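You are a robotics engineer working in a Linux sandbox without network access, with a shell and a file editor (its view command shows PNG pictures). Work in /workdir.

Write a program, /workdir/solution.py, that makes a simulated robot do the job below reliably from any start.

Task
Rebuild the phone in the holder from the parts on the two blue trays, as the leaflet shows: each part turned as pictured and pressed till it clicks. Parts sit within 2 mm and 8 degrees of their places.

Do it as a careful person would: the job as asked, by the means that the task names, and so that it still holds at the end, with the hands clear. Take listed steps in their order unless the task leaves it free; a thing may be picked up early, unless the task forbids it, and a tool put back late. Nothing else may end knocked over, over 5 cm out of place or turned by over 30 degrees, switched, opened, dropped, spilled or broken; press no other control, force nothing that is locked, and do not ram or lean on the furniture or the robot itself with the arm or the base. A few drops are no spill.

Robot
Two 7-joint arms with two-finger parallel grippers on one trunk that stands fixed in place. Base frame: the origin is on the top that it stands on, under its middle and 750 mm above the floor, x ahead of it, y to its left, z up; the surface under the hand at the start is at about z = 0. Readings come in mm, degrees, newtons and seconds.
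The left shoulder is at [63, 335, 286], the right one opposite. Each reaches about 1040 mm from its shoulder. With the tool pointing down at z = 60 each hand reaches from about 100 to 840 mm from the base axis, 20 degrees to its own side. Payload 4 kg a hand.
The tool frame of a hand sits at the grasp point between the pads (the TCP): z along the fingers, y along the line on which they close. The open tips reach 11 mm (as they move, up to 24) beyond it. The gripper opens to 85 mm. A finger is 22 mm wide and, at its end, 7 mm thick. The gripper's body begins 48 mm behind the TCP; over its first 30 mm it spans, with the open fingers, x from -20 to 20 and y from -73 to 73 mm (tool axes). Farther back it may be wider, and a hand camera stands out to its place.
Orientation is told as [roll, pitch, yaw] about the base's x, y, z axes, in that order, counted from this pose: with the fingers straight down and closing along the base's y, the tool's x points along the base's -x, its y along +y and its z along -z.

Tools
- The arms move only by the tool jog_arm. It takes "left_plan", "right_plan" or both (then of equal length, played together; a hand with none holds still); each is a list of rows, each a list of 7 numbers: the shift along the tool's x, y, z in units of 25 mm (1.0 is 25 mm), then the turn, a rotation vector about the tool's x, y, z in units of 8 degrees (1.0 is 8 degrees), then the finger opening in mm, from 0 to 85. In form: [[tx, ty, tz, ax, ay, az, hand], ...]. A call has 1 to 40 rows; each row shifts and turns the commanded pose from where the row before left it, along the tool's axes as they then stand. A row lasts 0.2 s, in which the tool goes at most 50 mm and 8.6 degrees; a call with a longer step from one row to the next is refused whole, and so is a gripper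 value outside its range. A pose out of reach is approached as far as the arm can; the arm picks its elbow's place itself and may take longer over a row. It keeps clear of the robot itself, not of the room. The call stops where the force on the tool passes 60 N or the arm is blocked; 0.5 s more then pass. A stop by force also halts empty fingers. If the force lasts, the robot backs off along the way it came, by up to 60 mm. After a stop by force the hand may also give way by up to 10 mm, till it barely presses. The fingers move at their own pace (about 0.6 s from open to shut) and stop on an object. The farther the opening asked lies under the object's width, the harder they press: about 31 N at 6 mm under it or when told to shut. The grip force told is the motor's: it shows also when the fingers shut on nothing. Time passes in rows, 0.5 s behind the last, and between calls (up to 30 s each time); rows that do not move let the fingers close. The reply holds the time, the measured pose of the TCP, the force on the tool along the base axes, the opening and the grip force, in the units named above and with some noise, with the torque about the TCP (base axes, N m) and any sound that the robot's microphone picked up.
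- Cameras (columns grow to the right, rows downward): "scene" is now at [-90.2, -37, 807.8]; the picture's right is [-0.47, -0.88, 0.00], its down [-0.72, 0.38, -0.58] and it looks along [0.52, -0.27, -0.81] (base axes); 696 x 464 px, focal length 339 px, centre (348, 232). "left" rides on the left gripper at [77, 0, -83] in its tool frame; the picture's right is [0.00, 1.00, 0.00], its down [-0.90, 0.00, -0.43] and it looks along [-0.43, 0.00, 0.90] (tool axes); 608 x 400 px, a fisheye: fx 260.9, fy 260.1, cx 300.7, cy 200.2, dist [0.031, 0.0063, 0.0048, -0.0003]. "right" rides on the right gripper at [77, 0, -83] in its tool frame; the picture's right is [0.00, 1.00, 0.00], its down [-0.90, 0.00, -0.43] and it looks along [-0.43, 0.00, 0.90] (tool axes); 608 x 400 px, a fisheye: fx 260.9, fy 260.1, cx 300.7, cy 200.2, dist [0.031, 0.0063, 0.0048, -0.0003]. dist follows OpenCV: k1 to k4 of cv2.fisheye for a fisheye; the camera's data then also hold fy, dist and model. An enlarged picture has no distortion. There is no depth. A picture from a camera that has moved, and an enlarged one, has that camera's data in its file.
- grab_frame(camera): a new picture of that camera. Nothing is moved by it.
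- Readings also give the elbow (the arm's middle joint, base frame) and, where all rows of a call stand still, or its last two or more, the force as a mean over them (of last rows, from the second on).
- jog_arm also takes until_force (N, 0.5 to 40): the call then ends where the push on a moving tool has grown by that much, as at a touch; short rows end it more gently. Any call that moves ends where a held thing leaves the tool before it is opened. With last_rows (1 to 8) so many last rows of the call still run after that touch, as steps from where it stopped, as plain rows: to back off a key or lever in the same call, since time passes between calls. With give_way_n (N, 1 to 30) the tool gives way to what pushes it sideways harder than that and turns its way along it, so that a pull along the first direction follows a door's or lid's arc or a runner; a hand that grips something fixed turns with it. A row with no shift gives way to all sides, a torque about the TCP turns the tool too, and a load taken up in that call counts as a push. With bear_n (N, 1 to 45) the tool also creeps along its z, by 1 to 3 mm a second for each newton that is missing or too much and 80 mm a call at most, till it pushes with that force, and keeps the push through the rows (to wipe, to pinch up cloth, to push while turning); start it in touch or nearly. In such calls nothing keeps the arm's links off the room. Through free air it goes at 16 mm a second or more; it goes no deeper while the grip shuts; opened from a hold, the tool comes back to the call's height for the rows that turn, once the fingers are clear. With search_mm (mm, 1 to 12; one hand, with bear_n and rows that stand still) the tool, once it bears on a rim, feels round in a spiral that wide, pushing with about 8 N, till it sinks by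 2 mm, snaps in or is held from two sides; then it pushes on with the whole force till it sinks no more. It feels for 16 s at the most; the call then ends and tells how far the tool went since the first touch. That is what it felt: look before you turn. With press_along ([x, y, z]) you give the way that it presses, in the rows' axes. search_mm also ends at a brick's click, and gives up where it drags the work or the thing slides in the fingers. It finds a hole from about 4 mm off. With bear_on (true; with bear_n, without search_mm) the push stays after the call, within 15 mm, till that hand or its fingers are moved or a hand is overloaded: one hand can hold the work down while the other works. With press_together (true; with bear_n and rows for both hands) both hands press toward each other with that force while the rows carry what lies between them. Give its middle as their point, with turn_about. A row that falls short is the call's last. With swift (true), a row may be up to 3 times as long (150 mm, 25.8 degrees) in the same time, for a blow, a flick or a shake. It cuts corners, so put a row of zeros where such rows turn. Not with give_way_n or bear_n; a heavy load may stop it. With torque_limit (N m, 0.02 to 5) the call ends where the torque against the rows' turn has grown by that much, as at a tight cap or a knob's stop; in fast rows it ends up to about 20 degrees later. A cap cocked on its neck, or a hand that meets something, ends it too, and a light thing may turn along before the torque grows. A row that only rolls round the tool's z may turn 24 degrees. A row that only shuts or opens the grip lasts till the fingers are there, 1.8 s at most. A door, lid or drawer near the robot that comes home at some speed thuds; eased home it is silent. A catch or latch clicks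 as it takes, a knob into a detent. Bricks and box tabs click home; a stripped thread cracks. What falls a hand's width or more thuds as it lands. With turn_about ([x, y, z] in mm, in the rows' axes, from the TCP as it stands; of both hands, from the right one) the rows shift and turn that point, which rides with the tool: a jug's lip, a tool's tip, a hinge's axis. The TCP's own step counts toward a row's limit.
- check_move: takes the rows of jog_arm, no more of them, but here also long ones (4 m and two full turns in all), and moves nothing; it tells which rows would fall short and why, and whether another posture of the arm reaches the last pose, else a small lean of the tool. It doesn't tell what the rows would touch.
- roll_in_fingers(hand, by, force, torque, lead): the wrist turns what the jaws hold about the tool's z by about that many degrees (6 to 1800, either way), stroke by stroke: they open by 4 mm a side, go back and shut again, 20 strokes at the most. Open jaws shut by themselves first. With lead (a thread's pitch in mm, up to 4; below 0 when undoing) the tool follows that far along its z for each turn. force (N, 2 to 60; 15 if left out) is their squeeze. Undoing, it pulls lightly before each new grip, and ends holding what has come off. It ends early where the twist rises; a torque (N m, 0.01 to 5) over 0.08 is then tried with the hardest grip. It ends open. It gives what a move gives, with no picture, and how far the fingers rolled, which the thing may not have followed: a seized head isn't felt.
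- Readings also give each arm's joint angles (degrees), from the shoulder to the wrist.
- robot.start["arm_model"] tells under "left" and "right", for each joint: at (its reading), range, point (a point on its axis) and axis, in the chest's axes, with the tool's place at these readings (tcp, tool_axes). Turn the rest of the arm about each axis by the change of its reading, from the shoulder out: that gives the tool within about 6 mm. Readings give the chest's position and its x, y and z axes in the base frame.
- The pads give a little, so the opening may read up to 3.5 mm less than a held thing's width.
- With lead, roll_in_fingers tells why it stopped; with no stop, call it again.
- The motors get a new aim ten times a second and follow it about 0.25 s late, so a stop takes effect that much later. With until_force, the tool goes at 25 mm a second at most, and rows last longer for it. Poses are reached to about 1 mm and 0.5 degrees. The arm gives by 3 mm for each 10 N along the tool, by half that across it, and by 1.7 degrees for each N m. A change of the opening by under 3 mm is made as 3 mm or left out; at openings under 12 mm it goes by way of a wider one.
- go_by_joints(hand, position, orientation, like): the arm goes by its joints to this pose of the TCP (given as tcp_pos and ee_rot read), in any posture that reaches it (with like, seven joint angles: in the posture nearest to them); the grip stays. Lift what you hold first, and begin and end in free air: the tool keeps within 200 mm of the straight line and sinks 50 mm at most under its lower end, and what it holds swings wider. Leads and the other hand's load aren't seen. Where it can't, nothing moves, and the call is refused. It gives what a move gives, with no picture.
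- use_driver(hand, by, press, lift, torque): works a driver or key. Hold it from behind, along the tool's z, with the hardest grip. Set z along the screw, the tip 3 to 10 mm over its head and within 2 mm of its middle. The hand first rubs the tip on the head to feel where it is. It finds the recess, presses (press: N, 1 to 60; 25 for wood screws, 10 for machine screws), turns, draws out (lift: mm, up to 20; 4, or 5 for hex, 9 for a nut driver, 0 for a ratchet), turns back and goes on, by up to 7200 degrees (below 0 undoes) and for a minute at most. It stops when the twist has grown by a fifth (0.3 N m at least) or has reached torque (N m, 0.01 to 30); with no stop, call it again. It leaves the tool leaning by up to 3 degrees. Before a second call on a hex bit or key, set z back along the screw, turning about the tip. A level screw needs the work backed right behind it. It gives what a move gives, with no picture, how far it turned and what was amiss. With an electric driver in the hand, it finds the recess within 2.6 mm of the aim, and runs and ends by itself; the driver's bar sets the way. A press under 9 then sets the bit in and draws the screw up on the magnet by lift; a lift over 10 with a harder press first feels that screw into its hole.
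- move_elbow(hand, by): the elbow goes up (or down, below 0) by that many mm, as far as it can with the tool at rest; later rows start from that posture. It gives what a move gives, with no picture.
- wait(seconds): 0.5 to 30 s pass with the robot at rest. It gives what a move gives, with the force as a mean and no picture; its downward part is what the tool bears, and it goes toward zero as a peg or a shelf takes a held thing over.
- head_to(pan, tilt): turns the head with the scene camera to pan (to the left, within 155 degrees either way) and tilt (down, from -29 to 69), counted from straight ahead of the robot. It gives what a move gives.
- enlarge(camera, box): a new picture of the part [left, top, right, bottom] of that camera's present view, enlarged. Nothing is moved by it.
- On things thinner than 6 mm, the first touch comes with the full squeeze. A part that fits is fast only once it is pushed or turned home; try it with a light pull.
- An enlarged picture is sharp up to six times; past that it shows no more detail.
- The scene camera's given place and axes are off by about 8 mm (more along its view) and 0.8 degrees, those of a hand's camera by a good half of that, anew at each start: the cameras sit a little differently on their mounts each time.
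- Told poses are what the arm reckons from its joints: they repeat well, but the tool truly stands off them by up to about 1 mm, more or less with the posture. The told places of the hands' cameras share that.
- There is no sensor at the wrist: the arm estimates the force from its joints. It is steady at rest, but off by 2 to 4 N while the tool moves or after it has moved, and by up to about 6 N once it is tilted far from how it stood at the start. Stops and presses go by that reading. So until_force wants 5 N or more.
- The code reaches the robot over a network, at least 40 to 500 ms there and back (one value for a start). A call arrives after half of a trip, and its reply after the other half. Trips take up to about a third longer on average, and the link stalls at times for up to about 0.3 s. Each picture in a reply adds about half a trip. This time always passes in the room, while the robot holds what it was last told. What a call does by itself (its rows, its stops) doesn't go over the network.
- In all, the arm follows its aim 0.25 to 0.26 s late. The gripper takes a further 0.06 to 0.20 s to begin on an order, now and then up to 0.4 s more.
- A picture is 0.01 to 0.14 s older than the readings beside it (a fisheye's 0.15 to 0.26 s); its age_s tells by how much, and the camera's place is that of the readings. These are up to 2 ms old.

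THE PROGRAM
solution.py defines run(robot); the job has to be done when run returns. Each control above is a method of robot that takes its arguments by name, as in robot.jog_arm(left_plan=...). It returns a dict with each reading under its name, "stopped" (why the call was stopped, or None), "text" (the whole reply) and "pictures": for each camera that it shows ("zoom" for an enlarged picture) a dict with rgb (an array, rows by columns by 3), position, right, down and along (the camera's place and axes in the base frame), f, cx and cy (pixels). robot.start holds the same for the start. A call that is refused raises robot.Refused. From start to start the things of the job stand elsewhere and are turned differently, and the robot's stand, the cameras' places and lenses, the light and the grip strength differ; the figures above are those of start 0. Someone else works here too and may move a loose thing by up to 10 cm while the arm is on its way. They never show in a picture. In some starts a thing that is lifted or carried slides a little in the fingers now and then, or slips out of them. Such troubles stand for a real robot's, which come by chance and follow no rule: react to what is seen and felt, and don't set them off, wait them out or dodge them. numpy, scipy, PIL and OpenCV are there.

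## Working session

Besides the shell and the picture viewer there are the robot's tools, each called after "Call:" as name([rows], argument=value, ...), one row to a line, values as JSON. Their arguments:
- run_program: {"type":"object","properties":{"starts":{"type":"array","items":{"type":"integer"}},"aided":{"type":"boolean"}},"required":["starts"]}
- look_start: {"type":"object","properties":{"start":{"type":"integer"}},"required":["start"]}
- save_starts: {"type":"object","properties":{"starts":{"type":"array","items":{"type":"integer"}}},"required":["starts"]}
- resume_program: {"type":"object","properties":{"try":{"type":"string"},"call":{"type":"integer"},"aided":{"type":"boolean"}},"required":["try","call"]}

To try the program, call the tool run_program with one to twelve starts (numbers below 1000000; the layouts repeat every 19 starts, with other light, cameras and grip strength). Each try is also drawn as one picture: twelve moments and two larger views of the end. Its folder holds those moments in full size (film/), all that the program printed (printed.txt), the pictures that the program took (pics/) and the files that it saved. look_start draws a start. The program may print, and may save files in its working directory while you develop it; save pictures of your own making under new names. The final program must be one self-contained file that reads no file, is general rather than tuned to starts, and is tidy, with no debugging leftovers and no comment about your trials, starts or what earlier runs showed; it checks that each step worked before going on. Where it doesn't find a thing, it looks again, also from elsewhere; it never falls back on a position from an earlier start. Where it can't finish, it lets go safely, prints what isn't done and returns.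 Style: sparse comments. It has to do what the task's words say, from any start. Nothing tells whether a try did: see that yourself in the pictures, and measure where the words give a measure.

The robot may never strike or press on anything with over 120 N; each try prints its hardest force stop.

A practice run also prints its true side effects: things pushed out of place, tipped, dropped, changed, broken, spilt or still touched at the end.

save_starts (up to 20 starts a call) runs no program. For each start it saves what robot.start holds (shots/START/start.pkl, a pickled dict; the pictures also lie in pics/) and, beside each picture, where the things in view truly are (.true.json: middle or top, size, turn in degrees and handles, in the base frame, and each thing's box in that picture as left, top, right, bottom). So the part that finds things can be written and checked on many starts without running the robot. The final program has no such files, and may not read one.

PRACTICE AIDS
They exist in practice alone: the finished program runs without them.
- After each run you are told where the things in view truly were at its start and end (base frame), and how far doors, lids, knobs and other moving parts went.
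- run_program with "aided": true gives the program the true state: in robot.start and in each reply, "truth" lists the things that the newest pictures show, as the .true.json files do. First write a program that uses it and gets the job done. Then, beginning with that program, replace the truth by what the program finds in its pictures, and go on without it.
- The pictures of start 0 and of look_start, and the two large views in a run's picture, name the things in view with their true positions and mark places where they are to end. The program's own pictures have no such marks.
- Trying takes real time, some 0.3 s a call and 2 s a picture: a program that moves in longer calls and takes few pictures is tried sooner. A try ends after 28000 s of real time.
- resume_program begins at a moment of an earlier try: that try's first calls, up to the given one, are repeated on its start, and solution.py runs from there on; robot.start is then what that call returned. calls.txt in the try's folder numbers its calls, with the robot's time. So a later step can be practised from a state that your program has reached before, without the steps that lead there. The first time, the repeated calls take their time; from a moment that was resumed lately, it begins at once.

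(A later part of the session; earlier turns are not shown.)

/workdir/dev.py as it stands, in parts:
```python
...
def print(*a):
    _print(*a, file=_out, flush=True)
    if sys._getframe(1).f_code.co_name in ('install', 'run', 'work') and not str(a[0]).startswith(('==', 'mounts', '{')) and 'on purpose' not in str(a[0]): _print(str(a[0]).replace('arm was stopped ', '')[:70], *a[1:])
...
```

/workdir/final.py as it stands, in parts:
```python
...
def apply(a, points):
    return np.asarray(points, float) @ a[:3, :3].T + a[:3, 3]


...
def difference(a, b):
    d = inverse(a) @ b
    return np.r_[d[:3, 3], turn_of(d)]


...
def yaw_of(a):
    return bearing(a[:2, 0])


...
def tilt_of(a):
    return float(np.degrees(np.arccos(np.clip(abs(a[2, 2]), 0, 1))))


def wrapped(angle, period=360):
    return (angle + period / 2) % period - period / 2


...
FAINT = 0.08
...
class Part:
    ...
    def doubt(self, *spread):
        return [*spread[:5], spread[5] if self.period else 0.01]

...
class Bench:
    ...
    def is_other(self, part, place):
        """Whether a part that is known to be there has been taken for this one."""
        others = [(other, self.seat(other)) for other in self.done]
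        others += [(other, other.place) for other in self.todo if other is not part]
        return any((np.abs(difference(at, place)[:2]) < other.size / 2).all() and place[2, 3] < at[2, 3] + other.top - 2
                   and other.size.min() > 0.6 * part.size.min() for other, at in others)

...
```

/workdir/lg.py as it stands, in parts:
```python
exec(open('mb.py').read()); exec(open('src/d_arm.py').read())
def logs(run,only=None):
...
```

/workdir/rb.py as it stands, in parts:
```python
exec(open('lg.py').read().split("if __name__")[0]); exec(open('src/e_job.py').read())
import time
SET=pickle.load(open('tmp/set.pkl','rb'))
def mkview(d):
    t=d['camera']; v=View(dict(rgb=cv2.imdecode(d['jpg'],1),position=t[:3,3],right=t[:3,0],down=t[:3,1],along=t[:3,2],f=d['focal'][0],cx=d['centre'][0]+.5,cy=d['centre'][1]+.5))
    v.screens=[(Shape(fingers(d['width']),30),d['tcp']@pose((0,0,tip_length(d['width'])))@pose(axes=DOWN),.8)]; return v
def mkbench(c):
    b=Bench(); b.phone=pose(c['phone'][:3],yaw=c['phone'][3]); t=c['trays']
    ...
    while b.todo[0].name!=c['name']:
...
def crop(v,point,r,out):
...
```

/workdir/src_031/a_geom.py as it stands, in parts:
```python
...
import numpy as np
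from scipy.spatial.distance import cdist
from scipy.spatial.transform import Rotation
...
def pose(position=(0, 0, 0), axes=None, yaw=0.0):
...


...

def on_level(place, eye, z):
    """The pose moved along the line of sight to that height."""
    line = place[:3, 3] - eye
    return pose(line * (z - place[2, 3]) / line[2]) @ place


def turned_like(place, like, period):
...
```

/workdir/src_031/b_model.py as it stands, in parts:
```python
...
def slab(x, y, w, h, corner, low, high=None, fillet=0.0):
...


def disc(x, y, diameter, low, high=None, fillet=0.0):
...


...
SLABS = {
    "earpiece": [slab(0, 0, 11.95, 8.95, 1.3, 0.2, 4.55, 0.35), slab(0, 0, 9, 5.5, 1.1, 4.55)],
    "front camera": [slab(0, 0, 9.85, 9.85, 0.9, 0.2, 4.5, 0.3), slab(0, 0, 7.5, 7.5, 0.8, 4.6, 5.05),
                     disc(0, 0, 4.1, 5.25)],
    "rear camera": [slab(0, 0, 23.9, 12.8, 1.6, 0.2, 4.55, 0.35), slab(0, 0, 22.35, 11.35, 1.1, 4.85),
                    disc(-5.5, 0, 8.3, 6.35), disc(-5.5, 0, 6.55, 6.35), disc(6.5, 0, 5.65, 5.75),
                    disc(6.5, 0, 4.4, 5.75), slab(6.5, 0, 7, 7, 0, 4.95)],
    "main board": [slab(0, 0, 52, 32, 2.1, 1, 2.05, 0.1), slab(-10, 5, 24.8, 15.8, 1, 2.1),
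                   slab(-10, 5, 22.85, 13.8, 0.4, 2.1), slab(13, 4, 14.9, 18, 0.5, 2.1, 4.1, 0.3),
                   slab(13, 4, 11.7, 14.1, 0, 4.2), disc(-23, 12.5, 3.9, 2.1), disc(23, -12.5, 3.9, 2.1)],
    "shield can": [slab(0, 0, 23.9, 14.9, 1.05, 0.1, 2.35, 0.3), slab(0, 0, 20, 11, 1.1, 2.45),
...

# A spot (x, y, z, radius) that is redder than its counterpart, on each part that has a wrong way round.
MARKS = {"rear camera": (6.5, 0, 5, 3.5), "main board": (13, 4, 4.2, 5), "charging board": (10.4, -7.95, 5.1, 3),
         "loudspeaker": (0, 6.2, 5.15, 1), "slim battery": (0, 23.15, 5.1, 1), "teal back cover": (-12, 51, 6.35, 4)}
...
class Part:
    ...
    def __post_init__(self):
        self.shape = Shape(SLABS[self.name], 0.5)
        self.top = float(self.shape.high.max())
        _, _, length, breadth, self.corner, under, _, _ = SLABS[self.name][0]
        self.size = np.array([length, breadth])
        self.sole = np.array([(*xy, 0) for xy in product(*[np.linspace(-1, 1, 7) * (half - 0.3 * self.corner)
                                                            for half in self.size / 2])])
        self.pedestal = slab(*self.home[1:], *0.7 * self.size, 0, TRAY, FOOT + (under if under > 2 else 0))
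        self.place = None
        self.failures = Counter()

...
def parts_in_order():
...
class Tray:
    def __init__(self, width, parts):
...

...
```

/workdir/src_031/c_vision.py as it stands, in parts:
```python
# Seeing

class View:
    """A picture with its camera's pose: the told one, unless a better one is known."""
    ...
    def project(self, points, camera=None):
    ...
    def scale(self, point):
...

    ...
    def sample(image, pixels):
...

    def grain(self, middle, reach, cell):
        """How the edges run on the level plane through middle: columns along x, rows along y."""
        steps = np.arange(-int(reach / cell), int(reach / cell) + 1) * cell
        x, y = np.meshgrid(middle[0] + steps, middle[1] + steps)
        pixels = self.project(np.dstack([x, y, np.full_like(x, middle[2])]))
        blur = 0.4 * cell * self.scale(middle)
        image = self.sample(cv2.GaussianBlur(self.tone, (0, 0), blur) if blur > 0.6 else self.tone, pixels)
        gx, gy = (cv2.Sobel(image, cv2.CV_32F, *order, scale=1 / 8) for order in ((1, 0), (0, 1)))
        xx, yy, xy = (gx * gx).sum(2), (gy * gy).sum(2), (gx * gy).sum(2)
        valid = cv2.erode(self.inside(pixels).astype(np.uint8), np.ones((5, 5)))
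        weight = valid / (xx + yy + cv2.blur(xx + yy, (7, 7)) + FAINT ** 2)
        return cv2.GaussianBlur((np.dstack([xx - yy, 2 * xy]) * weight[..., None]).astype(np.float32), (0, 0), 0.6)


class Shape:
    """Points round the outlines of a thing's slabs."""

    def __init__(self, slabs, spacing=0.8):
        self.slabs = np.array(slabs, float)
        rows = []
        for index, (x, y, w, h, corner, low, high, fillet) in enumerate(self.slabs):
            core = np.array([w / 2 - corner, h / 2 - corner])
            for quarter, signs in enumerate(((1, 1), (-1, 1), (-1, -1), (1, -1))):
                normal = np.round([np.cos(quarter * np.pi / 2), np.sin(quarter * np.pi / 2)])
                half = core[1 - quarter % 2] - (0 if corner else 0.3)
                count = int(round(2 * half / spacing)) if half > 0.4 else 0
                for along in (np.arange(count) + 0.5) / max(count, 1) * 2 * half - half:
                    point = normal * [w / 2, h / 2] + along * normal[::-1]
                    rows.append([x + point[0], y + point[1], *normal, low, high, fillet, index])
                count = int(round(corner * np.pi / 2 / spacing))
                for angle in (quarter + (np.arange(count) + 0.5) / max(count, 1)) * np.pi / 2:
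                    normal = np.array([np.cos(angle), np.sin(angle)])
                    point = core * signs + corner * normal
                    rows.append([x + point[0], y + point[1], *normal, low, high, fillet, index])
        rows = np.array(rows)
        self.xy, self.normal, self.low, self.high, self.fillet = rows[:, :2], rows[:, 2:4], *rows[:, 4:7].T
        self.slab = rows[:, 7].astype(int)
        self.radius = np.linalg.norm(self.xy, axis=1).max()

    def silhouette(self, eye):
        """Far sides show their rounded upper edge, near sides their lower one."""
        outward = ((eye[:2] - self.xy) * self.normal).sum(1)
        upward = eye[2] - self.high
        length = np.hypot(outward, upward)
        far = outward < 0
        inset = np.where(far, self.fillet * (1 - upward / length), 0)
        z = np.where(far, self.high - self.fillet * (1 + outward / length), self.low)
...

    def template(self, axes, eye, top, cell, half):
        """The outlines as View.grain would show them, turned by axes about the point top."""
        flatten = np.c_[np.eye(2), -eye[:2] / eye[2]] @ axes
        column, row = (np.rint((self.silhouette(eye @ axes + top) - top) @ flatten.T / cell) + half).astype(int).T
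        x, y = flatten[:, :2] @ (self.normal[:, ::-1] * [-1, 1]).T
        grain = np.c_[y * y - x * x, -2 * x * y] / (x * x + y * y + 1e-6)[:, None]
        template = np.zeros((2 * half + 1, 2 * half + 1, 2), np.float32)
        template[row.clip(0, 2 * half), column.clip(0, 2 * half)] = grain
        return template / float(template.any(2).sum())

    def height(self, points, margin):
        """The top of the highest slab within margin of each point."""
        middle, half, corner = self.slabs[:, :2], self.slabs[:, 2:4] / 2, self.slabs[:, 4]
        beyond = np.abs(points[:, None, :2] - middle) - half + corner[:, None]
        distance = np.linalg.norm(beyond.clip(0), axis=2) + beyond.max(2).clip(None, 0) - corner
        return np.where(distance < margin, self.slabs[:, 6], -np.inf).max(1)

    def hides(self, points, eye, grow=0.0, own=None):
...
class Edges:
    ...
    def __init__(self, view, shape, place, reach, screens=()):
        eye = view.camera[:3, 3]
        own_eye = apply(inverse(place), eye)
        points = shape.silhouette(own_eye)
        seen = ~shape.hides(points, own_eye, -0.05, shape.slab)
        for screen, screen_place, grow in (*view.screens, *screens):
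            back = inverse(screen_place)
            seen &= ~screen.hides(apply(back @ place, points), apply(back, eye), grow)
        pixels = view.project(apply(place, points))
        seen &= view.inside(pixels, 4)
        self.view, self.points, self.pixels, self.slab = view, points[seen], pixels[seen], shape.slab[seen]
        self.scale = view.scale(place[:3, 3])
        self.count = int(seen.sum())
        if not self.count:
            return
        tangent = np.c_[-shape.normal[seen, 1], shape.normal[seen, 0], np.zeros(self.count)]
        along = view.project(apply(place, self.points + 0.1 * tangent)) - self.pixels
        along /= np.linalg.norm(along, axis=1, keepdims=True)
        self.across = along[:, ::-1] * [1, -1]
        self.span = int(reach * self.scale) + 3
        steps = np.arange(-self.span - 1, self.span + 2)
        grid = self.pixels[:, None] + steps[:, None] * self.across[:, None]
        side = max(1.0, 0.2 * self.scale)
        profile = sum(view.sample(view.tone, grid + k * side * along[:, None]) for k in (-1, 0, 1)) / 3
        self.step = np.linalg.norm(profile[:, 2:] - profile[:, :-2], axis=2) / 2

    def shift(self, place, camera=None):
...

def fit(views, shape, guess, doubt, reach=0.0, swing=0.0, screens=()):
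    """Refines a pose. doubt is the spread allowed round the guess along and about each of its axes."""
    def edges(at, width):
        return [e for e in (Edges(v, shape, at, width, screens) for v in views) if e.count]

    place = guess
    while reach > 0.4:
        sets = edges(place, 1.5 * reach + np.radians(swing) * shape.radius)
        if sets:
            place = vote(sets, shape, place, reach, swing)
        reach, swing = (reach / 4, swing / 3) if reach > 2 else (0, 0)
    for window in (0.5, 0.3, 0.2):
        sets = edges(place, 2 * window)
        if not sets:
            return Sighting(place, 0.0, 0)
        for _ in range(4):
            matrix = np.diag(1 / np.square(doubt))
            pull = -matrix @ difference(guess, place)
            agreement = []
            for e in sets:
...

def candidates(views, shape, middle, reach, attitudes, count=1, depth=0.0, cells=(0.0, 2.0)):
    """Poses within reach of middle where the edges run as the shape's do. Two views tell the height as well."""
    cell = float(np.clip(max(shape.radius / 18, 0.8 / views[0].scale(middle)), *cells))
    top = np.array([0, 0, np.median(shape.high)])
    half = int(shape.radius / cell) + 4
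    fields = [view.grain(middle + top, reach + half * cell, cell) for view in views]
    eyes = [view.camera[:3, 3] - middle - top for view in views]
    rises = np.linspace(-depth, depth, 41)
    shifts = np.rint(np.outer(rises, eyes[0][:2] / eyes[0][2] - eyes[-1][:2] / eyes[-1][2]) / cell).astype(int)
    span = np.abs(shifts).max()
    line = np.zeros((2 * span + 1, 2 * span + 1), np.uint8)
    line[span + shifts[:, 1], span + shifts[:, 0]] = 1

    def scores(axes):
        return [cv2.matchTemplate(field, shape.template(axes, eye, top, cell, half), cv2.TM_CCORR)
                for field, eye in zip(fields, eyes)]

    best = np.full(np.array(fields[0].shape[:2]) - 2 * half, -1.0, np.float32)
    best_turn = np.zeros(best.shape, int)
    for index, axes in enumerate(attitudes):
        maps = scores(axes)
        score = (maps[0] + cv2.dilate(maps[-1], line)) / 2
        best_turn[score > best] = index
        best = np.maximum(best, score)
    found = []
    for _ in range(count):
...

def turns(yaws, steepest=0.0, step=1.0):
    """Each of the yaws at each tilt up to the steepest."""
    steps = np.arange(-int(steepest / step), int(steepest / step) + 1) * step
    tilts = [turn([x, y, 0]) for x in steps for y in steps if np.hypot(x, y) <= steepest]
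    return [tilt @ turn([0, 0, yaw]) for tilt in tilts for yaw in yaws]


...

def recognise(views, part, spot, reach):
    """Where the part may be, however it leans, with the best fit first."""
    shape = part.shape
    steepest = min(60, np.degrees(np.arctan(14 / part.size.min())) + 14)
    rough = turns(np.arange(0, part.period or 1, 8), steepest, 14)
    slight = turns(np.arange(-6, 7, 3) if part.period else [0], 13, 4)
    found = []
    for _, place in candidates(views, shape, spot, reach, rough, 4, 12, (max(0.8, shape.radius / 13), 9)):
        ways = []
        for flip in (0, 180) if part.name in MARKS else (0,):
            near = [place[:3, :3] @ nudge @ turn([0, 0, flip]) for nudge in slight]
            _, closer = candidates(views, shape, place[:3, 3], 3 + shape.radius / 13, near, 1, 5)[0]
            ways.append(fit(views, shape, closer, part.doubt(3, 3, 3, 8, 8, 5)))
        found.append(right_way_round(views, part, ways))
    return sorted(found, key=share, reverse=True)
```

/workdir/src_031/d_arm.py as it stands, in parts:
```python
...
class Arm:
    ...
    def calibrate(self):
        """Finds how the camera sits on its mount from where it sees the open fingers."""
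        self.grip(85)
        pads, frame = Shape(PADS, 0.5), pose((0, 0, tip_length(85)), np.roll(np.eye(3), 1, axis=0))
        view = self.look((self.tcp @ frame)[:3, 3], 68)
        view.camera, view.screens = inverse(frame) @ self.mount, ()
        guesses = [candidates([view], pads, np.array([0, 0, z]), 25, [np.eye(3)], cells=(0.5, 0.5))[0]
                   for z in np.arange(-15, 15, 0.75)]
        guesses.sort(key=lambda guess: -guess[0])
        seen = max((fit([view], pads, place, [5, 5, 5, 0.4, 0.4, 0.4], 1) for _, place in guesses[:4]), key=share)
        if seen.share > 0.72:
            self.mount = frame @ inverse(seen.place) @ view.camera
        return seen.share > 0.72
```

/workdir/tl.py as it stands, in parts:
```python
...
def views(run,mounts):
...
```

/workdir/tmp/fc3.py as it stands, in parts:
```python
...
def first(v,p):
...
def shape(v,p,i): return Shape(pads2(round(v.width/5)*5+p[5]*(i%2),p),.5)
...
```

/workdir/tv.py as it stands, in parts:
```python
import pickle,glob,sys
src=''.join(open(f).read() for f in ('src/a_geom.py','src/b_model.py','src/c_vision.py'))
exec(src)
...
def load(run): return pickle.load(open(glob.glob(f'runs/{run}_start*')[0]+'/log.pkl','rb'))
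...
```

```bash
cd /workdir && python - <<'E'
import re
m=open('src/b_model.py').read()
m=m.replace("""slab(-10, 5, 22.85, 13.8, 0.4, 2.1), slab(13, 4, 14.9, 18, 0.5, 2.1, 4.1, 0.3),
                   slab(13, 4, 11.7, 14.1, 0, 4.2), disc(-23, 12.5, 3.9, 2.1), disc(23, -12.5, 3.9, 2.1)],""","""slab(-10, 5, 22.85, 13.8, 0.4, 2.1), slab(12.9, 4, 14.9, 18, 0.5, 2.1, 3.25, 0.3),
                   slab(12.9, 4, 11.7, 14.1, 0, 3.35), disc(-23, 12.5, 3.9, 2.1), disc(23, -12.5, 3.9, 2.1)],""")
m=m.replace("""slab(0, 0, 22.35, 11.35, 1.1, 4.85),
                    disc(-5.5, 0, 8.3, 6.35), disc(-5.5, 0, 6.55, 6.35), disc(6.5, 0, 5.65, 5.75),
                    disc(6.5, 0, 4.4, 5.75), slab(6.5, 0, 7, 7, 0, 4.95)],""","""slab(0, 0, 22.35, 11.35, 1.1, 4.85),
                    disc(-5.5, 0, 8.3, 6.35), disc(-5.5, 0, 6.55, 6.35), slab(6.5, 0, 7, 7, 0, 4.95),
                    disc(6.5, 0, 5.65, 5.75), disc(6.5, 0, 4.4, 5.75)],""")
m=m.replace('''
# A spot (x, y''','''PALETTE = {"black": (15, 16, 16), "slate": (34, 36, 38), "silver": (75, 76, 70), "gold": (78, 64, 30),
           "red": (62, 18, 15), "pink": (73, 53, 41), "green": (20, 42, 25), "teal": (13, 56, 51),
           "yellow": (106, 82, 12), "orange": (88, 52, 21), "cream": (120, 115, 82), "olive": (40, 36, 25)}
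COLOURS = {
    "earpiece": "silver black", "front camera": "gold black silver",
    "rear camera": "silver black silver black olive silver black",
    "main board": "black gold black silver pink gold gold", "shield can": "silver silver black black black black",
    "charging board": "green silver gold gold gold", "loudspeaker": "black slate red",
    "vibration motor": "red silver", "sim reader": "silver silver gold gold",
    "slim battery": "silver yellow green slate", "flex strip": "orange silver silver",
    "port bracket": "silver black black", "board cover": "black slate slate gold gold",
    "teal back cover": "teal slate cream"}

# A spot (x, y''')
m=m.replace("self.shape = Shape(SLABS[self.name], 0.5)","self.shape = Shape(SLABS[self.name], 0.5, COLOURS[self.name].split())")
open('src/b_model.py','w').write(m)
v=open('src/c_vision.py').read()
v=v.replace("""        return cv2.GaussianBlur((np.dstack([xx - yy, 2 * xy]) * weight[..., None]).astype(np.float32), (0, 0), 0.6)
""","""        weight = weight[..., None].astype(np.float32)
        fields = np.dstack([xx - yy, 2 * xy]) * weight, gx * np.sqrt(weight), gy * np.sqrt(weight)
        return [cv2.GaussianBlur(field, (0, 0), 0.6) for field in fields]
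""")
v=v.replace("def __init__(self, slabs, spacing=0.8):","def __init__(self, slabs, spacing=0.8, colours=()):")
v=v.replace("""        self.radius = np.linalg.norm(self.xy, axis=1).max()
""","""        self.radius = np.linalg.norm(self.xy, axis=1).max()
        self.contrast = np.zeros((len(rows), 3))
        if colours:
            tones = np.sqrt(np.array([(np.nan,) * 3] + [PALETTE[colour] for colour in colours]) + 6)
            outside, inside = (((self.distance(self.xy + way * self.normal) < 0) * np.arange(1, len(tones))).max(1)
                               for way in (0.2, -0.2))
            step = np.nan_to_num(tones[outside] - tones[inside])
            self.contrast = step / (np.linalg.norm(step, axis=1, keepdims=True) + 1e-6)
""")
v=v.replace("""        template = np.zeros((2 * half + 1, 2 * half + 1, 2), np.float32)
        template[row.clip(0, 2 * half), column.clip(0, 2 * half)] = grain
        return template / float(template.any(2).sum())
""","""        length = np.hypot(x, y)[:, None]
        layers = [grain, SIGNED * self.contrast * y[:, None] / length, -SIGNED * self.contrast * x[:, None] / length]
        templates = []
        for layer in layers if self.contrast.any() else layers[:1]:
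            templates.append(np.zeros((2 * half + 1, 2 * half + 1, layer.shape[1]), np.float32))
            np.add.at(templates[-1], (row.clip(0, 2 * half), column.clip(0, 2 * half)), layer * length)
        return [cv2.GaussianBlur(t, (0, 0), TB) / len(x) for t in templates]
""")
v=v.replace('''    def height(self, points, margin):
        """The top of the highest slab within margin of each point."""
        middle''','''    def distance(self, points):
        """From each point to each slab, seen from above."""
        middle''')
v=v.replace("""        distance = np.linalg.norm(beyond.clip(0), axis=2) + beyond.max(2).clip(None, 0) - corner
        return np.where(distance < margin, self.slabs[:, 6], -np.inf).max(1)
""",'''        return np.linalg.norm(beyond.clip(0), axis=2) + beyond.max(2).clip(None, 0) - corner

    def height(self, points, margin):
        """The top of the highest slab within margin of each point."""
        return np.where(self.distance(points) < margin, self.slabs[:, 6], -np.inf).max(1)
''')
v=v.replace("""        self.step = np.linalg.norm(profile[:, 2:] - profile[:, :-2], axis=2) / 2
""","""        step, contrast = (profile[:, 2:] - profile[:, :-2]) / 2, shape.contrast[seen, None]
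        self.step = np.where(contrast.any(2), (step * contrast).sum(2).clip(0), np.linalg.norm(step, axis=2))
""")
v=v.replace("""        return [cv2.matchTemplate(field, shape.template(axes, eye, top, cell, half), cv2.TM_CCORR)
                for field, eye in zip(fields, eyes)]""","""        return [sum(cv2.matchTemplate(*pair, cv2.TM_CCORR) for pair in zip(field, shape.template(axes, eye, top, cell, half)))
                for field, eye in zip(fields, eyes)]""")
v=v.replace("np.array(fields[0].shape[:2])","np.array(fields[0][0].shape[:2])")
v=v.replace("def fit(views, shape, guess, doubt, reach=0.0, swing=0.0, screens=()):","def fit(views, shape, guess, doubt, reach=0.0, swing=0.0, screens=(), windows=(0.5, 0.3, 0.2)):").replace("for window in (0.5, 0.3, 0.2):","for window in windows:")
v=v.replace("# Seeing\n","# Seeing\nSIGNED, TB = 1.0, 0.3\n")
open('src/c_vision.py','w').write(v)
E
cat > tmp/s1.py <<'E'
exec(open('rb.py').read())
P={p.name:p for p in parts_in_order()}
# sign check on reference views
for c in SET[:100:9]:
    p=P[c['name']]; v=mkview(c['ref'][0]); pl=c['refplace'][0]
    print(c['name'],round(fit([v],p.shape,pl,[1,1,1,1,1,1]).share,2),end=' ')
    for SIGNED in (0,1): print([(round(s,2),np.round(difference(pl,q)[[0,1,5]]).tolist()) for s,q in candidates([v],p.shape,pl[:3,3],20,turns(np.arange(0,p.period or 1,5)),2)],end=' ')
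    print()
E
python tmp/s1.py
```

```text
earpiece 0.58 [(0.64, [0.0, 0.0, 0.0]), (0.31, [3.0, -0.0, 0.0])] [(0.96, [0.0, 0.0, 0.0]), (0.42, [3.0, -0.0, 0.0])] 
main board 0.34 [(0.38, [0.0, 0.0, 1.0]), (0.2, [-21.0, 11.0, -179.0])] [(0.53, [0.0, 0.0, 1.0]), (0.22, [-22.0, 9.0, -174.0])] 
shield can 0.77 [(0.36, [0.0, 0.0, 1.0]), (0.2, [23.0, -9.0, 91.0])] [(0.41, [0.0, 0.0, 1.0]), (0.2, [23.0, -9.0, 91.0])] 
sim reader 0.42 [(0.44, [0.0, 0.0, 1.0]), (0.25, [-0.0, -6.0, 1.0])] [(0.61, [0.0, 0.0, 1.0]), (0.3, [1.0, 12.0, -4.0])] 
flex strip 0.74 [(0.45, [0.0, 0.0, 1.0]), (0.26, [12.0, 12.0, 1.0])] [(0.58, [0.0, 0.0, 1.0]), (0.29, [-12.0, -21.0, 1.0])] 
teal back cover 0.7 [(0.44, [0.0, 0.0, 1.0]), (0.16, [-14.0, -23.0, 166.0])] [(0.49, [0.0, 0.0, 1.0]), (0.16, [-15.0, -21.0, -14.0])] 
earpiece 0.56 [(0.59, [0.0, 0.0, 2.0]), (0.25, [-9.0, 1.0, -88.0])] [(0.91, [0.0, 0.0, 2.0]), (0.47, [-9.0, 2.0, -93.0])] 
main board 0.31 [(0.35, [0.0, 0.0, 2.0]), (0.18, [-21.0, -2.0, 177.0])] [(0.5, [0.0, 0.0, 2.0]), (0.18, [-22.0, -3.0, 177.0])] 
charging board 0.56 [(0.37, [0.0, 0.0, -3.0]), (0.21, [-9.0, -8.0, -178.0])] [(0.47, [0.0, 0.0, -3.0]), (0.25, [-1.0, -12.0, 172.0])] 
slim battery 0.53 [(0.42, [0.0, 0.0, 2.0]), (0.19, [10.0, -7.0, -93.0])] [(0.56, [0.0, 0.0, 2.0]), (0.22, [-13.0, -1.0, 7.0])] 
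flex strip 0.72 [(0.45, [0.0, 0.0, 2.0]), (0.31, [-13.0, -8.0, -3.0])] [(0.58, [0.0, 0.0, 2.0]), (0.39, [-13.0, -8.0, -3.0])] 
teal back cover 0.71 [(0.45, [0.0, 0.0, 2.0]), (0.17, [15.0, -20.0, -178.0])] [(0.51, [0.0, 0.0, 2.0]), (0.16, [10.0, -22.0, 12.0])] 
```

```bash
cd /workdir && sed -i 's/self.across = along\[:, ::-1\] \* \[1, -1\]/self.across = along[:, ::-1] * [-1, 1]/' src/c_vision.py && python tmp/s1.py | cut -c1-24 | tr '\n' ' ' && cat > tmp/s2.py <<'E'
exec(open('rb.py').read())
P={p.name:p for p in parts_in_order()}
def err(p,pl,t):
    c=apply(pl,[0,0,p.top/2]); return np.linalg.norm((c-t[:3])[:2]), abs(wrapped(yaw_of(pl)-t[3],p.period or 1)), c[2]-t[2]
half=int(sys.argv[1]); steep=float(sys.argv[2]); div=float(sys.argv[3])
for n,c in enumerate(SET):
    if not c['present'] or n%2!=half or c['truth'][4]>90: continue
    p=P[c['name']]; W=[mkview(d) for d in c['views']]; t0=time.time(); o=''
    for SIGNED in (0,1,2):
        st=min(steep,np.degrees(np.arctan(14/p.size.min()))+8)
        C=candidates(W,p.shape,c['spot']+[0,0,2],36,turns(np.arange(0,p.period or 1,8),st,14),6,14,(max(.8,p.shape.radius/div),9))
        good=[k for k,(s,pl) in enumerate(C) if err(p,pl,c['truth'])[0]<5+p.shape.radius/10 and err(p,pl,c['truth'])[1]<14]
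        bad=max(s for k,(s,pl) in enumerate(C) if k not in good)
        o+=f' | {good[0]} {C[good[0]][0]:.2f}/{bad:.2f}' if good else f' | -      {bad:.2f}'
    print(n,p.name[:8],int(c['truth'][4]),o,f'{(time.time()-t0)/3:.0f}s',flush=True)
E
export OMP_NUM_THREADS=1 OPENBLAS_NUM_THREADS=1; (timeout 560 python tmp/s2.py 0 43 13 > tmp/p1.txt 2>&1 & timeout 560 python tmp/s2.py 1 43 13 > tmp/p2.txt 2>&1; wait); cat tmp/p1.txt tmp/p2.txt | sort -n
```

```text
earpiece 0.91 [(0.64, [0 main board 0.8 [(0.38, [ shield can 0.86 [(0.36,  sim reader 0.65 [(0.44,  flex strip 0.85 [(0.45,  teal back cover 0.82 [(0 earpiece 0.96 [(0.59, [0 main board 0.82 [(0.35,  charging board 0.6 [(0.3 slim battery 0.76 [(0.42 flex strip 0.82 [(0.45,  teal back cover 0.84 [(0 0 earpiece 0  | 0 0.44/0.32 | 0 0.69/0.54 | 0 0.95/0.77 19s
1 front ca 0  | 0 0.40/0.26 | 0 0.61/0.33 | 0 0.84/0.46 10s
2 front ca 0  | 0 0.40/0.27 | 0 0.58/0.34 | 0 0.80/0.49 9s
5 front ca 0  | 0 0.38/0.33 | 0 0.51/0.33 | 0 0.68/0.48 10s
6 front ca 0  | 0 0.41/0.27 | 0 0.61/0.34 | 0 0.82/0.47 9s
7 front ca 0  | 0 0.39/0.33 | 0 0.57/0.32 | 0 0.76/0.47 10s
8 rear cam 0  | 0 0.36/0.30 | 0 0.57/0.39 | 0 0.78/0.54 34s
9 main boa 6  | 0 0.27/0.20 | 0 0.40/0.23 | 0 0.53/0.30 16s
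11 main boa 6  | 0 0.26/0.25 | 0 0.38/0.25 | 0 0.50/0.34 17s
13 shield c 27  | 3 0.27/0.32 | 3 0.27/0.31 | 3 0.27/0.31 17s
15 shield c 27  | 1 0.30/0.32 | 1 0.31/0.31 | 0 0.31/0.31 17s
16 shield c 7  | 0 0.36/0.33 | 0 0.38/0.33 | 0 0.40/0.33 16s
19 charging 13  | 0 0.33/0.29 | 0 0.44/0.31 | 0 0.55/0.34 27s
22 charging 13  | 0 0.30/0.25 | 0 0.39/0.25 | 0 0.49/0.30 27s
23 loudspea 0  | 0 0.41/0.35 | 0 0.73/0.55 | 0 1.06/0.79 34s
26 vibratio 0  | 0 0.51/0.31 | 0 0.74/0.52 | 0 0.98/0.75 1s
28 slim bat 15  | 2 0.24/0.34 | 1 0.32/0.34 | 0 0.41/0.34 7s
30 slim bat 15  | 0 0.27/0.20 | 0 0.38/0.23 | 0 0.49/0.28 8s
42 board co 0  | 0 0.35/0.18 | 0 0.61/0.36 | 0 0.87/0.56 8s
44 board co 7  | 0 0.28/0.23 | 0 0.53/0.44 | 0 0.78/0.66 8s
50 teal bac 11  | 0 0.30/0.20 | 0 0.32/0.19 | 0 0.35/0.19 6s
52 teal bac 11  | 0 0.32/0.18 | 0 0.35/0.17 | 0 0.38/0.18 5s
54 earpiece 0  | 0 0.40/0.26 | 0 0.60/0.41 | 0 0.81/0.62 15s
```

```bash
cd /workdir && pkill -f tmp/s2.py; python - <<'E'
v=open('src/c_vision.py').read()
a=v.index('    def grain('); b=v.index('class Shape')
v=v[:a]+'''    def grain(self, middle, size, cell):
        """On the level plane through middle: two layers for how the edges run, six for how the colours rise."""
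        steps = (np.arange(size) - size // 2) * cell
        x, y = np.meshgrid(middle[0] + steps, middle[1] + steps)
        pixels = self.project(np.dstack([x, y, np.full_like(x, middle[2])]))
        blur = 0.4 * cell * self.scale(middle)
        image = self.sample(cv2.GaussianBlur(self.tone, (0, 0), blur) if blur > 0.6 else self.tone, pixels)
        gx, gy = (cv2.Sobel(image, cv2.CV_32F, *order, scale=1 / 8) for order in ((1, 0), (0, 1)))
        energy = (gx * gx + gy * gy).sum(2)
        valid = cv2.erode(self.inside(pixels).astype(np.uint8), np.ones((5, 5)))
        gx, gy = (g * (valid / np.sqrt(energy + cv2.blur(energy, (7, 7)) + FAINT ** 2))[..., None] for g in (gx, gy))
        layers = np.dstack([(gx * gx - gy * gy).sum(2), 2 * (gx * gy).sum(2), gx, gy])
        return cv2.GaussianBlur(layers, (0, 0), 0.6).transpose(2, 0, 1)


'''+v[b:]
a=v.index('    def template('); b=v.index('    def distance(')
v=v[:a]+'''    def template(self, axes, eye, top, size, cell):
        """The outlines as View.grain would show them, turned by axes about the point top."""
        flatten = np.c_[np.eye(2), -eye[:2] / eye[2]] @ axes
        column, row = np.rint(flatten @ (self.silhouette(eye @ axes + top) - top).T / cell).astype(int) % size
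        x, y = flatten[:, :2] @ (self.normal[:, ::-1] * [-1, 1]).T
        layers = [*np.array([y * y - x * x, -2 * x * y]) / (np.hypot(x, y) + 1e-6)]
        if self.contrast.any():
            layers += [*SIGNED * self.contrast.T * y, *-SIGNED * self.contrast.T * x]
        template = [np.bincount(row * size + column, layer / len(x), size * size) for layer in layers]
        return np.array(template, np.float32).reshape(-1, size, size)

'''+v[b:]
a=v.index('def candidates('); b=v.index('def turns(')
v=v[:a]+'''def candidates(views, shape, middle, reach, attitudes, count=1, depth=0.0, cell=None):
    """Poses within reach of middle where the edges run as the shape's do. Two views tell the height as well."""
    cell = cell or float(np.clip(shape.radius / 18, 0.8 / views[0].scale(middle), 2))
    top = np.array([0, 0, np.median(shape.high)])
    margin, cells = int(shape.radius / cell) + 3, int(reach / cell)
    size = next_fast_len(2 * (margin + cells) + 1, real=True)
    inner = slice(size // 2 - cells, size // 2 + cells + 1)
    spectra = [rfft2(view.grain(middle + top, size, cell)) for view in views]
    eyes = [view.camera[:3, 3] - middle - top for view in views]
    parallax = eyes[0][:2] / eyes[0][2] - eyes[-1][:2] / eyes[-1][2]
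    rises = np.linspace(-depth, depth, 41)
    shifts = np.rint(np.outer(rises, parallax) / cell).astype(int)
    span = np.abs(shifts).max()
    line = np.zeros((2 * span + 1, 2 * span + 1), np.uint8)
    line[span + shifts[:, 1], span + shifts[:, 0]] = 1

    def scores(axes):
        templates = (rfft2(shape.template(axes, eye, top, size, cell)).conj() for eye in eyes)
        return [irfft2((t * spectrum[:len(t)]).sum(0), (size, size)) for t, spectrum in zip(templates, spectra)]

    best = np.full((2 * cells + 1,) * 2, -1.0, np.float32)
    best_turn = np.zeros(best.shape, int)
    for index, axes in enumerate(attitudes):
        maps = scores(axes)
        score = (maps[0] + cv2.dilate(maps[-1], line))[inner, inner] / 2
        best_turn[score > best] = index
        best = np.maximum(best, score)
    found = []
    for _ in range(count):
        row, column = np.unravel_index(np.argmax(best), best.shape)
        axes = attitudes[best_turn[row, column]]
        along = (shifts + [column, row] + inner.start).clip(0, size - 1)
        rise = rises[np.argmax(scores(axes)[-1][along[:, 1], along[:, 0]])]
        spot = np.r_[(np.array([column, row]) - cells) * cell, 0]
        spot += (eyes[0] - spot) * rise / eyes[0][2]
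        found.append((float(best[row, column]), pose(middle + top + spot - axes @ top, axes)))
        cv2.circle(best, (int(column), int(row)), margin // 3, -1, -1)
    return found


'''+v[b:]
v=v.replace("SIGNED, TB = 1.0, 0.3","SIGNED = 1.5")
open('src/c_vision.py','w').write(v)
g=open('src/a_geom.py').read().replace("from scipy.spatial.distance","from scipy.fft import irfft2, next_fast_len, rfft2\nfrom scipy.spatial.distance").replace("\n\n\n\n\ndef on_level","\n\n\ndef on_level"); open('src/a_geom.py','w').write(g)
d=open('src/d_arm.py').read().replace("cells=(0.5, 0.5)","cell=0.5"); open('src/d_arm.py','w').write(d)
E
cat > tmp/s2.py <<'E'
exec(open('rb.py').read()); cv2.setNumThreads(1)
P={p.name:p for p in parts_in_order()}
def err(p,pl,t):
    c=apply(pl,[0,0,p.top/2]); return np.linalg.norm((c-t[:3])[:2]), abs(wrapped(yaw_of(pl)-t[3],p.period or 1)), c[2]-t[2]
half=int(sys.argv[1]); SET=[(n,c) for n,c in enumerate(SET) if c['present'] and c['truth'][4]<90][half::2]
for n,c in SET:
    p=P[c['name']]; W=[mkview(d) for d in c['views']]; o=''
    for div,ys,ts in ((8,12,18),(12,9,15)):
        t0=time.time(); st=min(46,np.degrees(np.arctan(14/p.size.min()))+8)
        C=candidates(W,p.shape,c['spot']+[0,0,2],36,turns(np.arange(0,p.period or 1,ys),st,ts),6,14,max(.8,p.shape.radius/div))
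        good=[k for k,(s,pl) in enumerate(C) if err(p,pl,c['truth'])[0]<5+p.shape.radius/10 and err(p,pl,c['truth'])[1]<14]
        bad=max(s for k,(s,pl) in enumerate(C) if k not in good)
        o+=(f' | {good[0]} {C[good[0]][0]:.2f}/{bad:.2f}' if good else f' | -    {bad:.2f}')+f' {time.time()-t0:.0f}s'
    print(n,p.name[:6],int(c['truth'][4]),o,flush=True)
E
export OMP_NUM_THREADS=1 OPENBLAS_NUM_THREADS=1; (timeout 560 python tmp/s2.py 0 > tmp/p1.txt 2>&1 & timeout 560 python tmp/s2.py 1 > tmp/p2.txt 2>&1; wait); cat tmp/p1.txt tmp/p2.txt | sort -n | paste - - 
```

```text
0 earpie 0  | 0 0.76/0.59 2s | 0 0.83/0.66 4s	1 front  0  | 0 0.70/0.39 1s | 0 0.72/0.40 2s
2 front  0  | 0 0.68/0.38 1s | 0 0.68/0.40 2s	5 front  0  | 0 0.64/0.40 1s | 0 0.59/0.40 2s
6 front  0  | 0 0.68/0.39 1s | 0 0.72/0.40 2s	7 front  0  | 0 0.62/0.41 1s | 0 0.67/0.41 2s
8 rear c 0  | 2 0.33/0.37 3s | 0 0.62/0.43 7s	9 main b 6  | 0 0.28/0.18 1s | 0 0.41/0.23 2s
11 main b 6  | 0 0.31/0.20 1s | 0 0.40/0.28 2s	13 shield 27  | -    0.27 1s | -    0.31 3s
15 shield 27  | 4 0.24/0.30 1s | 0 0.31/0.31 3s	16 shield 7  | 0 0.37/0.31 1s | 0 0.37/0.32 3s
19 chargi 13  | 0 0.35/0.31 2s | 0 0.50/0.32 5s	22 chargi 13  | 0 0.30/0.27 2s | 0 0.47/0.28 5s
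23 loudsp 0  | 0 0.77/0.62 3s | 0 0.89/0.64 8s	25 loudsp 0  | 0 0.83/0.61 2s | 0 0.92/0.63 7s
26 vibrat 0  | 0 0.87/0.64 0s | 0 0.87/0.64 0s	27 sim re 3  | 0 0.34/0.32 1s | 0 0.44/0.33 3s
28 slim b 15  | 2 0.26/0.28 1s | 0 0.38/0.32 1s	30 slim b 15  | 0 0.35/0.22 1s | 0 0.45/0.27 1s
31 slim b 15  | 0 0.30/0.22 1s | 0 0.46/0.28 1s	39 port b 12  | 0 0.37/0.36 1s | 0 0.57/0.40 3s
42 board  0  | 0 0.50/0.34 0s | 0 0.72/0.44 1s	43 board  10  | 0 0.48/0.38 1s | 0 0.62/0.36 1s
44 board  7  | 0 0.48/0.37 1s | 0 0.64/0.51 1s	45 teal b 11  | 0 0.19/0.16 1s | 0 0.29/0.21 1s
47 teal b 11  | 0 0.27/0.16 1s | 0 0.33/0.18 1s	49 teal b 11  | 0 0.25/0.16 1s | 0 0.32/0.16 1s
50 teal b 11  | 0 0.21/0.17 1s | 0 0.31/0.20 1s	52 teal b 11  | -    0.26 1s | 0 0.33/0.18 1s
54 earpie 0  | 0 0.71/0.51 2s | 0 0.72/0.52 4s	55 front  15  | 0 0.83/0.47 1s | 0 0.84/0.47 2s
56 rear c 0  | -    0.38 3s | 0 0.48/0.39 7s	58 rear c 0  | 2 0.27/0.28 3s | 0 0.39/0.34 7s
59 main b 8  | 1 0.23/0.25 1s | 0 0.36/0.25 2s	61 main b 8  | 0 0.28/0.16 1s | 0 0.37/0.24 2s
62 main b 8  | 0 0.26/0.18 1s | 0 0.37/0.24 2s	63 main b 9  | 0 0.23/0.20 1s | 0 0.31/0.24 2s
65 main b 9  | 0 0.28/0.21 1s | 0 0.36/0.21 2s	67 shield 0  | 0 0.33/0.24 1s | 0 0.33/0.24 3s
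68 shield 0  | 0 0.42/0.26 1s | 0 0.41/0.24 3s	71 shield 0  | 0 0.42/0.27 1s | 0 0.41/0.25 3s
72 chargi 0  | 0 0.38/0.28 2s | 0 0.50/0.32 5s	73 loudsp 0  | 0 0.67/0.55 3s | 0 0.83/0.63 8s
75 loudsp 0  | 0 0.79/0.57 3s | 0 0.92/0.62 7s	77 loudsp 0  | 0 0.75/0.58 3s | 0 0.90/0.69 7s
78 vibrat 0  | 0 0.87/0.48 0s | 0 0.87/0.48 0s	79 sim re 0  | 0 0.41/0.29 1s | 0 0.55/0.37 3s
80 slim b 10  | 0 0.36/0.33 1s | 0 0.46/0.30 1s	82 slim b 10  | 0 0.33/0.30 1s | 0 0.43/0.28 1s
83 slim b 10  | 0 0.30/0.26 1s | 0 0.48/0.28 1s	84 slim b 11  | 0 0.42/0.33 1s | 0 0.53/0.33 1s
86 slim b 11  | 0 0.35/0.30 1s | 0 0.45/0.29 1s	88 flex s 3  | 0 0.34/0.31 1s | 0 0.44/0.36 2s
89 flex s 0  | 0 0.29/0.25 1s | 0 0.37/0.32 2s	91 flex s 0  | -    0.25 1s | 0 0.36/0.30 2s
92 flex s 0  | 0 0.32/0.28 1s | 0 0.39/0.28 2s	94 port b 35  | 0 0.36/0.28 1s | 0 0.59/0.33 3s
95 port b 35  | -    0.40 1s | -    0.43 3s	96 board  14  | 2 0.28/0.38 0s | 0 0.47/0.39 1s
97 teal b 7  | 0 0.25/0.22 1s | 0 0.35/0.25 1s	99 teal b 7  | 0 0.31/0.20 1s | 0 0.38/0.23 1s
100 teal b 7  | 0 0.31/0.21 0s | 0 0.39/0.22 1s	
```

```bash
cd /workdir && python - <<'E'
v=open('src/c_vision.py').read()
a=v.index('def recognise(')
v=v[:a]+'''def recognise(views, part, spot, reach):
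    """Where the part may be, however it leans, with the best fit first."""
    shape = part.shape
    steepest = min(46, np.degrees(np.arctan(14 / part.size.min())) + 9)
    rough = turns(np.arange(0, part.period or 1, 7.5), steepest, 11 if steepest < 33 else 15)
    slight = turns((-4, -2, 0, 2, 4) if part.period else [0], 12, 4)
    found = []
    for _, place in candidates(views, shape, spot, reach, rough, 6, 15, max(0.9, shape.radius / 16)):
        near = [place[:3, :3] @ nudge for nudge in slight]
        score, place = candidates(views, shape, place[:3, 3], 3 + shape.radius / 13, near, 1, 5,
                                  max(0.4, shape.radius / 36))[0]
        found.append(fit(views, shape, place, part.doubt(3, 3, 3, 8, 8, 5), windows=(1, 0.7, 0.5, 0.3, 0.2)))
        found[-1].score = score
    return sorted(found, key=share, reverse=True)
'''
open('src/c_vision.py','w').write(v)
E
cat > tmp/s3.py <<'E'
exec(open('rb.py').read()); cv2.setNumThreads(1)
P={p.name:p for p in parts_in_order()}
half=int(sys.argv[1]); R={}
for n,c in list(enumerate(SET))[int(sys.argv[2]) if len(sys.argv)>2 else 0:][half::2]:
    p=P[c['name']]; W=[mkview(d) for d in c['views']]; t0=time.time()
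    R[n]=[(s.place,s.share,s.score,s.count) for s in recognise(W,p,c['spot']+[0,0,2],36)],time.time()-t0
    pickle.dump(R,open(f'tmp/r{half}.pkl','wb'))
E
cat > tmp/s4.py <<'E'
exec(open('rb.py').read())
R={**pickle.load(open('tmp/r0.pkl','rb')),**pickle.load(open('tmp/r1.pkl','rb'))}; G=[];B=[]; out=[]
def err(p,pl,t):
    c=apply(pl,[0,0,p.top/2]); return np.linalg.norm((c-t[:3])[:2]), abs(wrapped(yaw_of(pl)-t[3],p.period or 1)), c[2]-t[2], tilt_of(pl)-t[4]
for n in sorted(R):
    c=SET[n]; b,p=mkbench(c); C,t=R[n]; E=[err(p,x[0],c['truth']) for x in C]
    good=[k for k,e in enumerate(E) if e[0]<4+p.shape.radius/10 and e[1]<10]; bad=[k for k in range(len(C)) if k not in good and not b.is_other(p,C[k][0])]
    s=f"{n} {p.name[:5]} t{c['truth'][4]:.0f} "
    if good: k=good[0]; s+=f"{C[k][1]:.2f}/{C[k][2]:.2f} e{E[k][0]:.0f},{E[k][2]:.0f},t{E[k][3]:.0f}"
    elif c['present']: s+='MISS'
    if bad: k=bad[0]; s+=f" x{C[k][1]:.2f}/{C[k][2]:.2f} t{tilt_of(C[k][0]):.0f}"
    if c['present'] or (bad and C[bad[0]][1]>.45): out.append(s)
for k in range(0,len(out),3): print(' | '.join(f'{s:50}' for s in out[k:k+3]))
print('time',np.percentile([r[1] for r in R.values()],[50,100]))
E
export OMP_NUM_THREADS=1 OPENBLAS_NUM_THREADS=1; (timeout 570 python tmp/s3.py 0 > tmp/p1.txt 2>&1 & timeout 570 python tmp/s3.py 1 > tmp/p2.txt 2>&1; wait); cat tmp/p1.txt tmp/p2.txt; python tmp/s4.py
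```

```text
Still running in the background as job /tmp/bash_jobs.1000/c5c0112d4bf2 (pid 6155).
```

```bash
sleep 15; cat /tmp/bash_jobs.1000/c5c0112d4bf2/stdout /tmp/bash_jobs.1000/c5c0112d4bf2/stderr
```

```text
(no output)
```

```bash
sleep 30; cat /tmp/bash_jobs.1000/c5c0112d4bf2/stdout /tmp/bash_jobs.1000/c5c0112d4bf2/stderr; ps aux | grep python | head; free -m
```

```text
0 earpi t0 0.83/0.97 e1,0,t1 x0.38/0.54 t34        | 1 front t0 0.79/1.06 e1,-1,t2 x0.38/0.58 t17       | 2 front t0 0.65/1.08 e0,-1,t7 x0.36/0.39 t27      
5 front t0 0.54/0.96 e0,-1,t12 x0.29/0.39 t44      | 6 front t0 0.87/1.08 e1,-0,t1 x0.24/0.45 t19       | 7 front t0 0.76/1.05 e1,-1,t1 x0.26/0.36 t55      
8 rear  t0 0.70/1.10 e1,1,t1 x0.36/0.52 t4         | 9 main  t6 0.69/0.87 e1,-0,t-1 x0.30/0.40 t8       | 11 main  t6 0.76/0.79 e1,0,t-0 x0.31/0.44 t6      
13 shiel t27 0.72/0.51 e2,1,t-0 x0.40/0.27 t20     | 15 shiel t27 0.73/0.52 e2,0,t-0 x0.33/0.36 t25     | 16 shiel t7 0.49/0.38 e0,2,t12 x0.34/0.37 t18     
18 shiel t7  x0.49/0.31 t12                        | 19 charg t13 0.62/0.66 e3,1,t1 x0.32/0.30 t31      | 21 charg t13  x0.49/0.42 t60                      
22 charg t13 0.55/0.56 e3,0,t-6 x0.38/0.21 t51     | 23 louds t0 0.71/1.07 e1,0,t1 x0.38/0.70 t7        | 25 louds t0 0.80/0.97 e1,-0,t1 x0.47/0.70 t3      
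26 vibra t0 0.77/1.02 e2,1,t0 x0.31/0.59 t7        | 27 sim r t3 0.67/0.78 e1,0,t1 x0.35/0.31 t8        | 28 slim  t15 0.57/0.60 e2,1,t0 x0.36/0.34 t1      
30 slim  t15 0.63/0.65 e2,0,t-1 x0.34/0.26 t5      | 31 slim  t15 0.65/0.70 e2,1,t-1 x0.35/0.29 t22     | 33 flex  t169 0.56/0.50 e0,-3,t-160 x0.51/0.38 t10
34 flex  t169  x0.54/0.33 t1                       | 35 flex  t169 0.66/0.53 e1,-2,t-155 x0.25/0.35 t43 | 37 flex  t169 0.58/0.53 e0,-3,t-156 x0.37/0.32 t40
38 flex  t171 0.67/0.60 e5,-2,t-165 x0.37/0.32 t9  | 39 port  t12 0.66/0.79 e1,-0,t1 x0.43/0.35 t62     | 42 board t0 0.83/1.14 e1,0,t0 x0.43/0.51 t1       
43 board t10 0.77/1.04 e1,0,t0 x0.24/0.39 t3       | 44 board t7 0.63/1.05 e0,0,t-0 x0.37/0.50 t4       | 45 teal  t11 0.71/0.52 e1,-1,t0 x0.28/0.21 t7     
47 teal  t11 0.77/0.50 e0,-0,t1 x0.29/0.22 t14     | 48 teal  t11  x0.49/0.27 t4                        | 49 teal  t11 0.50/0.48 e2,-4,t-1 x0.27/0.20 t4    
50 teal  t11 0.43/0.52 e1,2,t1 x0.30/0.22 t25      | 52 teal  t11 0.41/0.48 e6,6,t5 x0.36/0.26 t10      | 54 earpi t0 0.80/1.00 e1,0,t1 x0.31/0.46 t52      
55 front t15 0.79/1.10 e1,0,t-1 x0.39/0.34 t27     | 56 rear  t0 0.84/1.04 e1,-0,t0 x0.29/0.47 t20      | 58 rear  t0 0.77/1.08 e2,1,t0 x0.28/0.38 t42      
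59 main  t8 0.75/0.78 e1,1,t0 x0.25/0.34 t17       | 61 main  t8 0.69/0.74 e1,0,t1 x0.21/0.25 t30       | 62 main  t8 0.78/0.87 e1,0,t-0 x0.27/0.35 t12     
63 main  t9 0.67/0.77 e2,1,t1 x0.21/0.31 t7        | 65 main  t9 0.66/0.76 e1,0,t-0 x0.27/0.31 t15      | 67 shiel t0 0.67/0.34 e1,-0,t0 x0.31/0.25 t33     
68 shiel t0 0.64/0.39 e2,1,t2 x0.31/0.22 t44       | 71 shiel t0 0.59/0.37 e1,0,t2 x0.32/0.21 t11       | 72 charg t0 0.65/0.68 e3,-0,t1 x0.45/0.35 t51     
73 louds t0 0.73/1.00 e1,1,t1 x0.44/0.69 t1        | 75 louds t0 0.82/1.06 e1,-0,t1 x0.52/0.71 t1       | 77 louds t0 0.82/1.07 e1,0,t2 x0.47/0.75 t10      
78 vibra t0 0.95/1.03 e0,-1,t1 x0.28/0.38 t16      | 79 sim r t0 0.76/0.81 e2,0,t0 x0.40/0.41 t4        | 80 slim  t10 0.51/0.70 e2,1,t1 x0.35/0.35 t4      
82 slim  t10 0.66/0.75 e1,0,t0 x0.43/0.32 t30      | 83 slim  t10 0.61/0.74 e2,1,t0 x0.34/0.30 t24      | 84 slim  t11 0.76/0.69 e1,0,t-0 x0.32/0.34 t32    
86 slim  t11 0.70/0.75 e1,0,t0 x0.37/0.30 t7       | 88 flex  t3 0.78/0.72 e1,-0,t1 x0.45/0.47 t30      | 89 flex  t0 0.84/0.68 e1,-1,t2 x0.51/0.44 t9      
91 flex  t0 0.82/0.78 e1,-1,t2 x0.56/0.36 t2       | 92 flex  t0 0.69/0.76 e1,0,t3 x0.44/0.29 t17       | 94 port  t35 0.70/0.76 e1,-1,t-2 x0.37/0.34 t29   
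95 port  t35 0.74/0.64 e1,-1,t-1 x0.54/0.46 t53    | 96 board t14 0.69/1.06 e1,-0,t-0 x0.40/0.55 t13    | 97 teal  t7 0.55/0.51 e1,-4,t5 x0.25/0.18 t4      
time [10.98 20.42]
agent     6203  0.0  0.0   3748  2288 ?        R    01:29   0:00 grep python
               total        used        free      shared  buff/cache   available
Mem:            3984         351        3382          13         479        3632
Swap:              0           0           0
```

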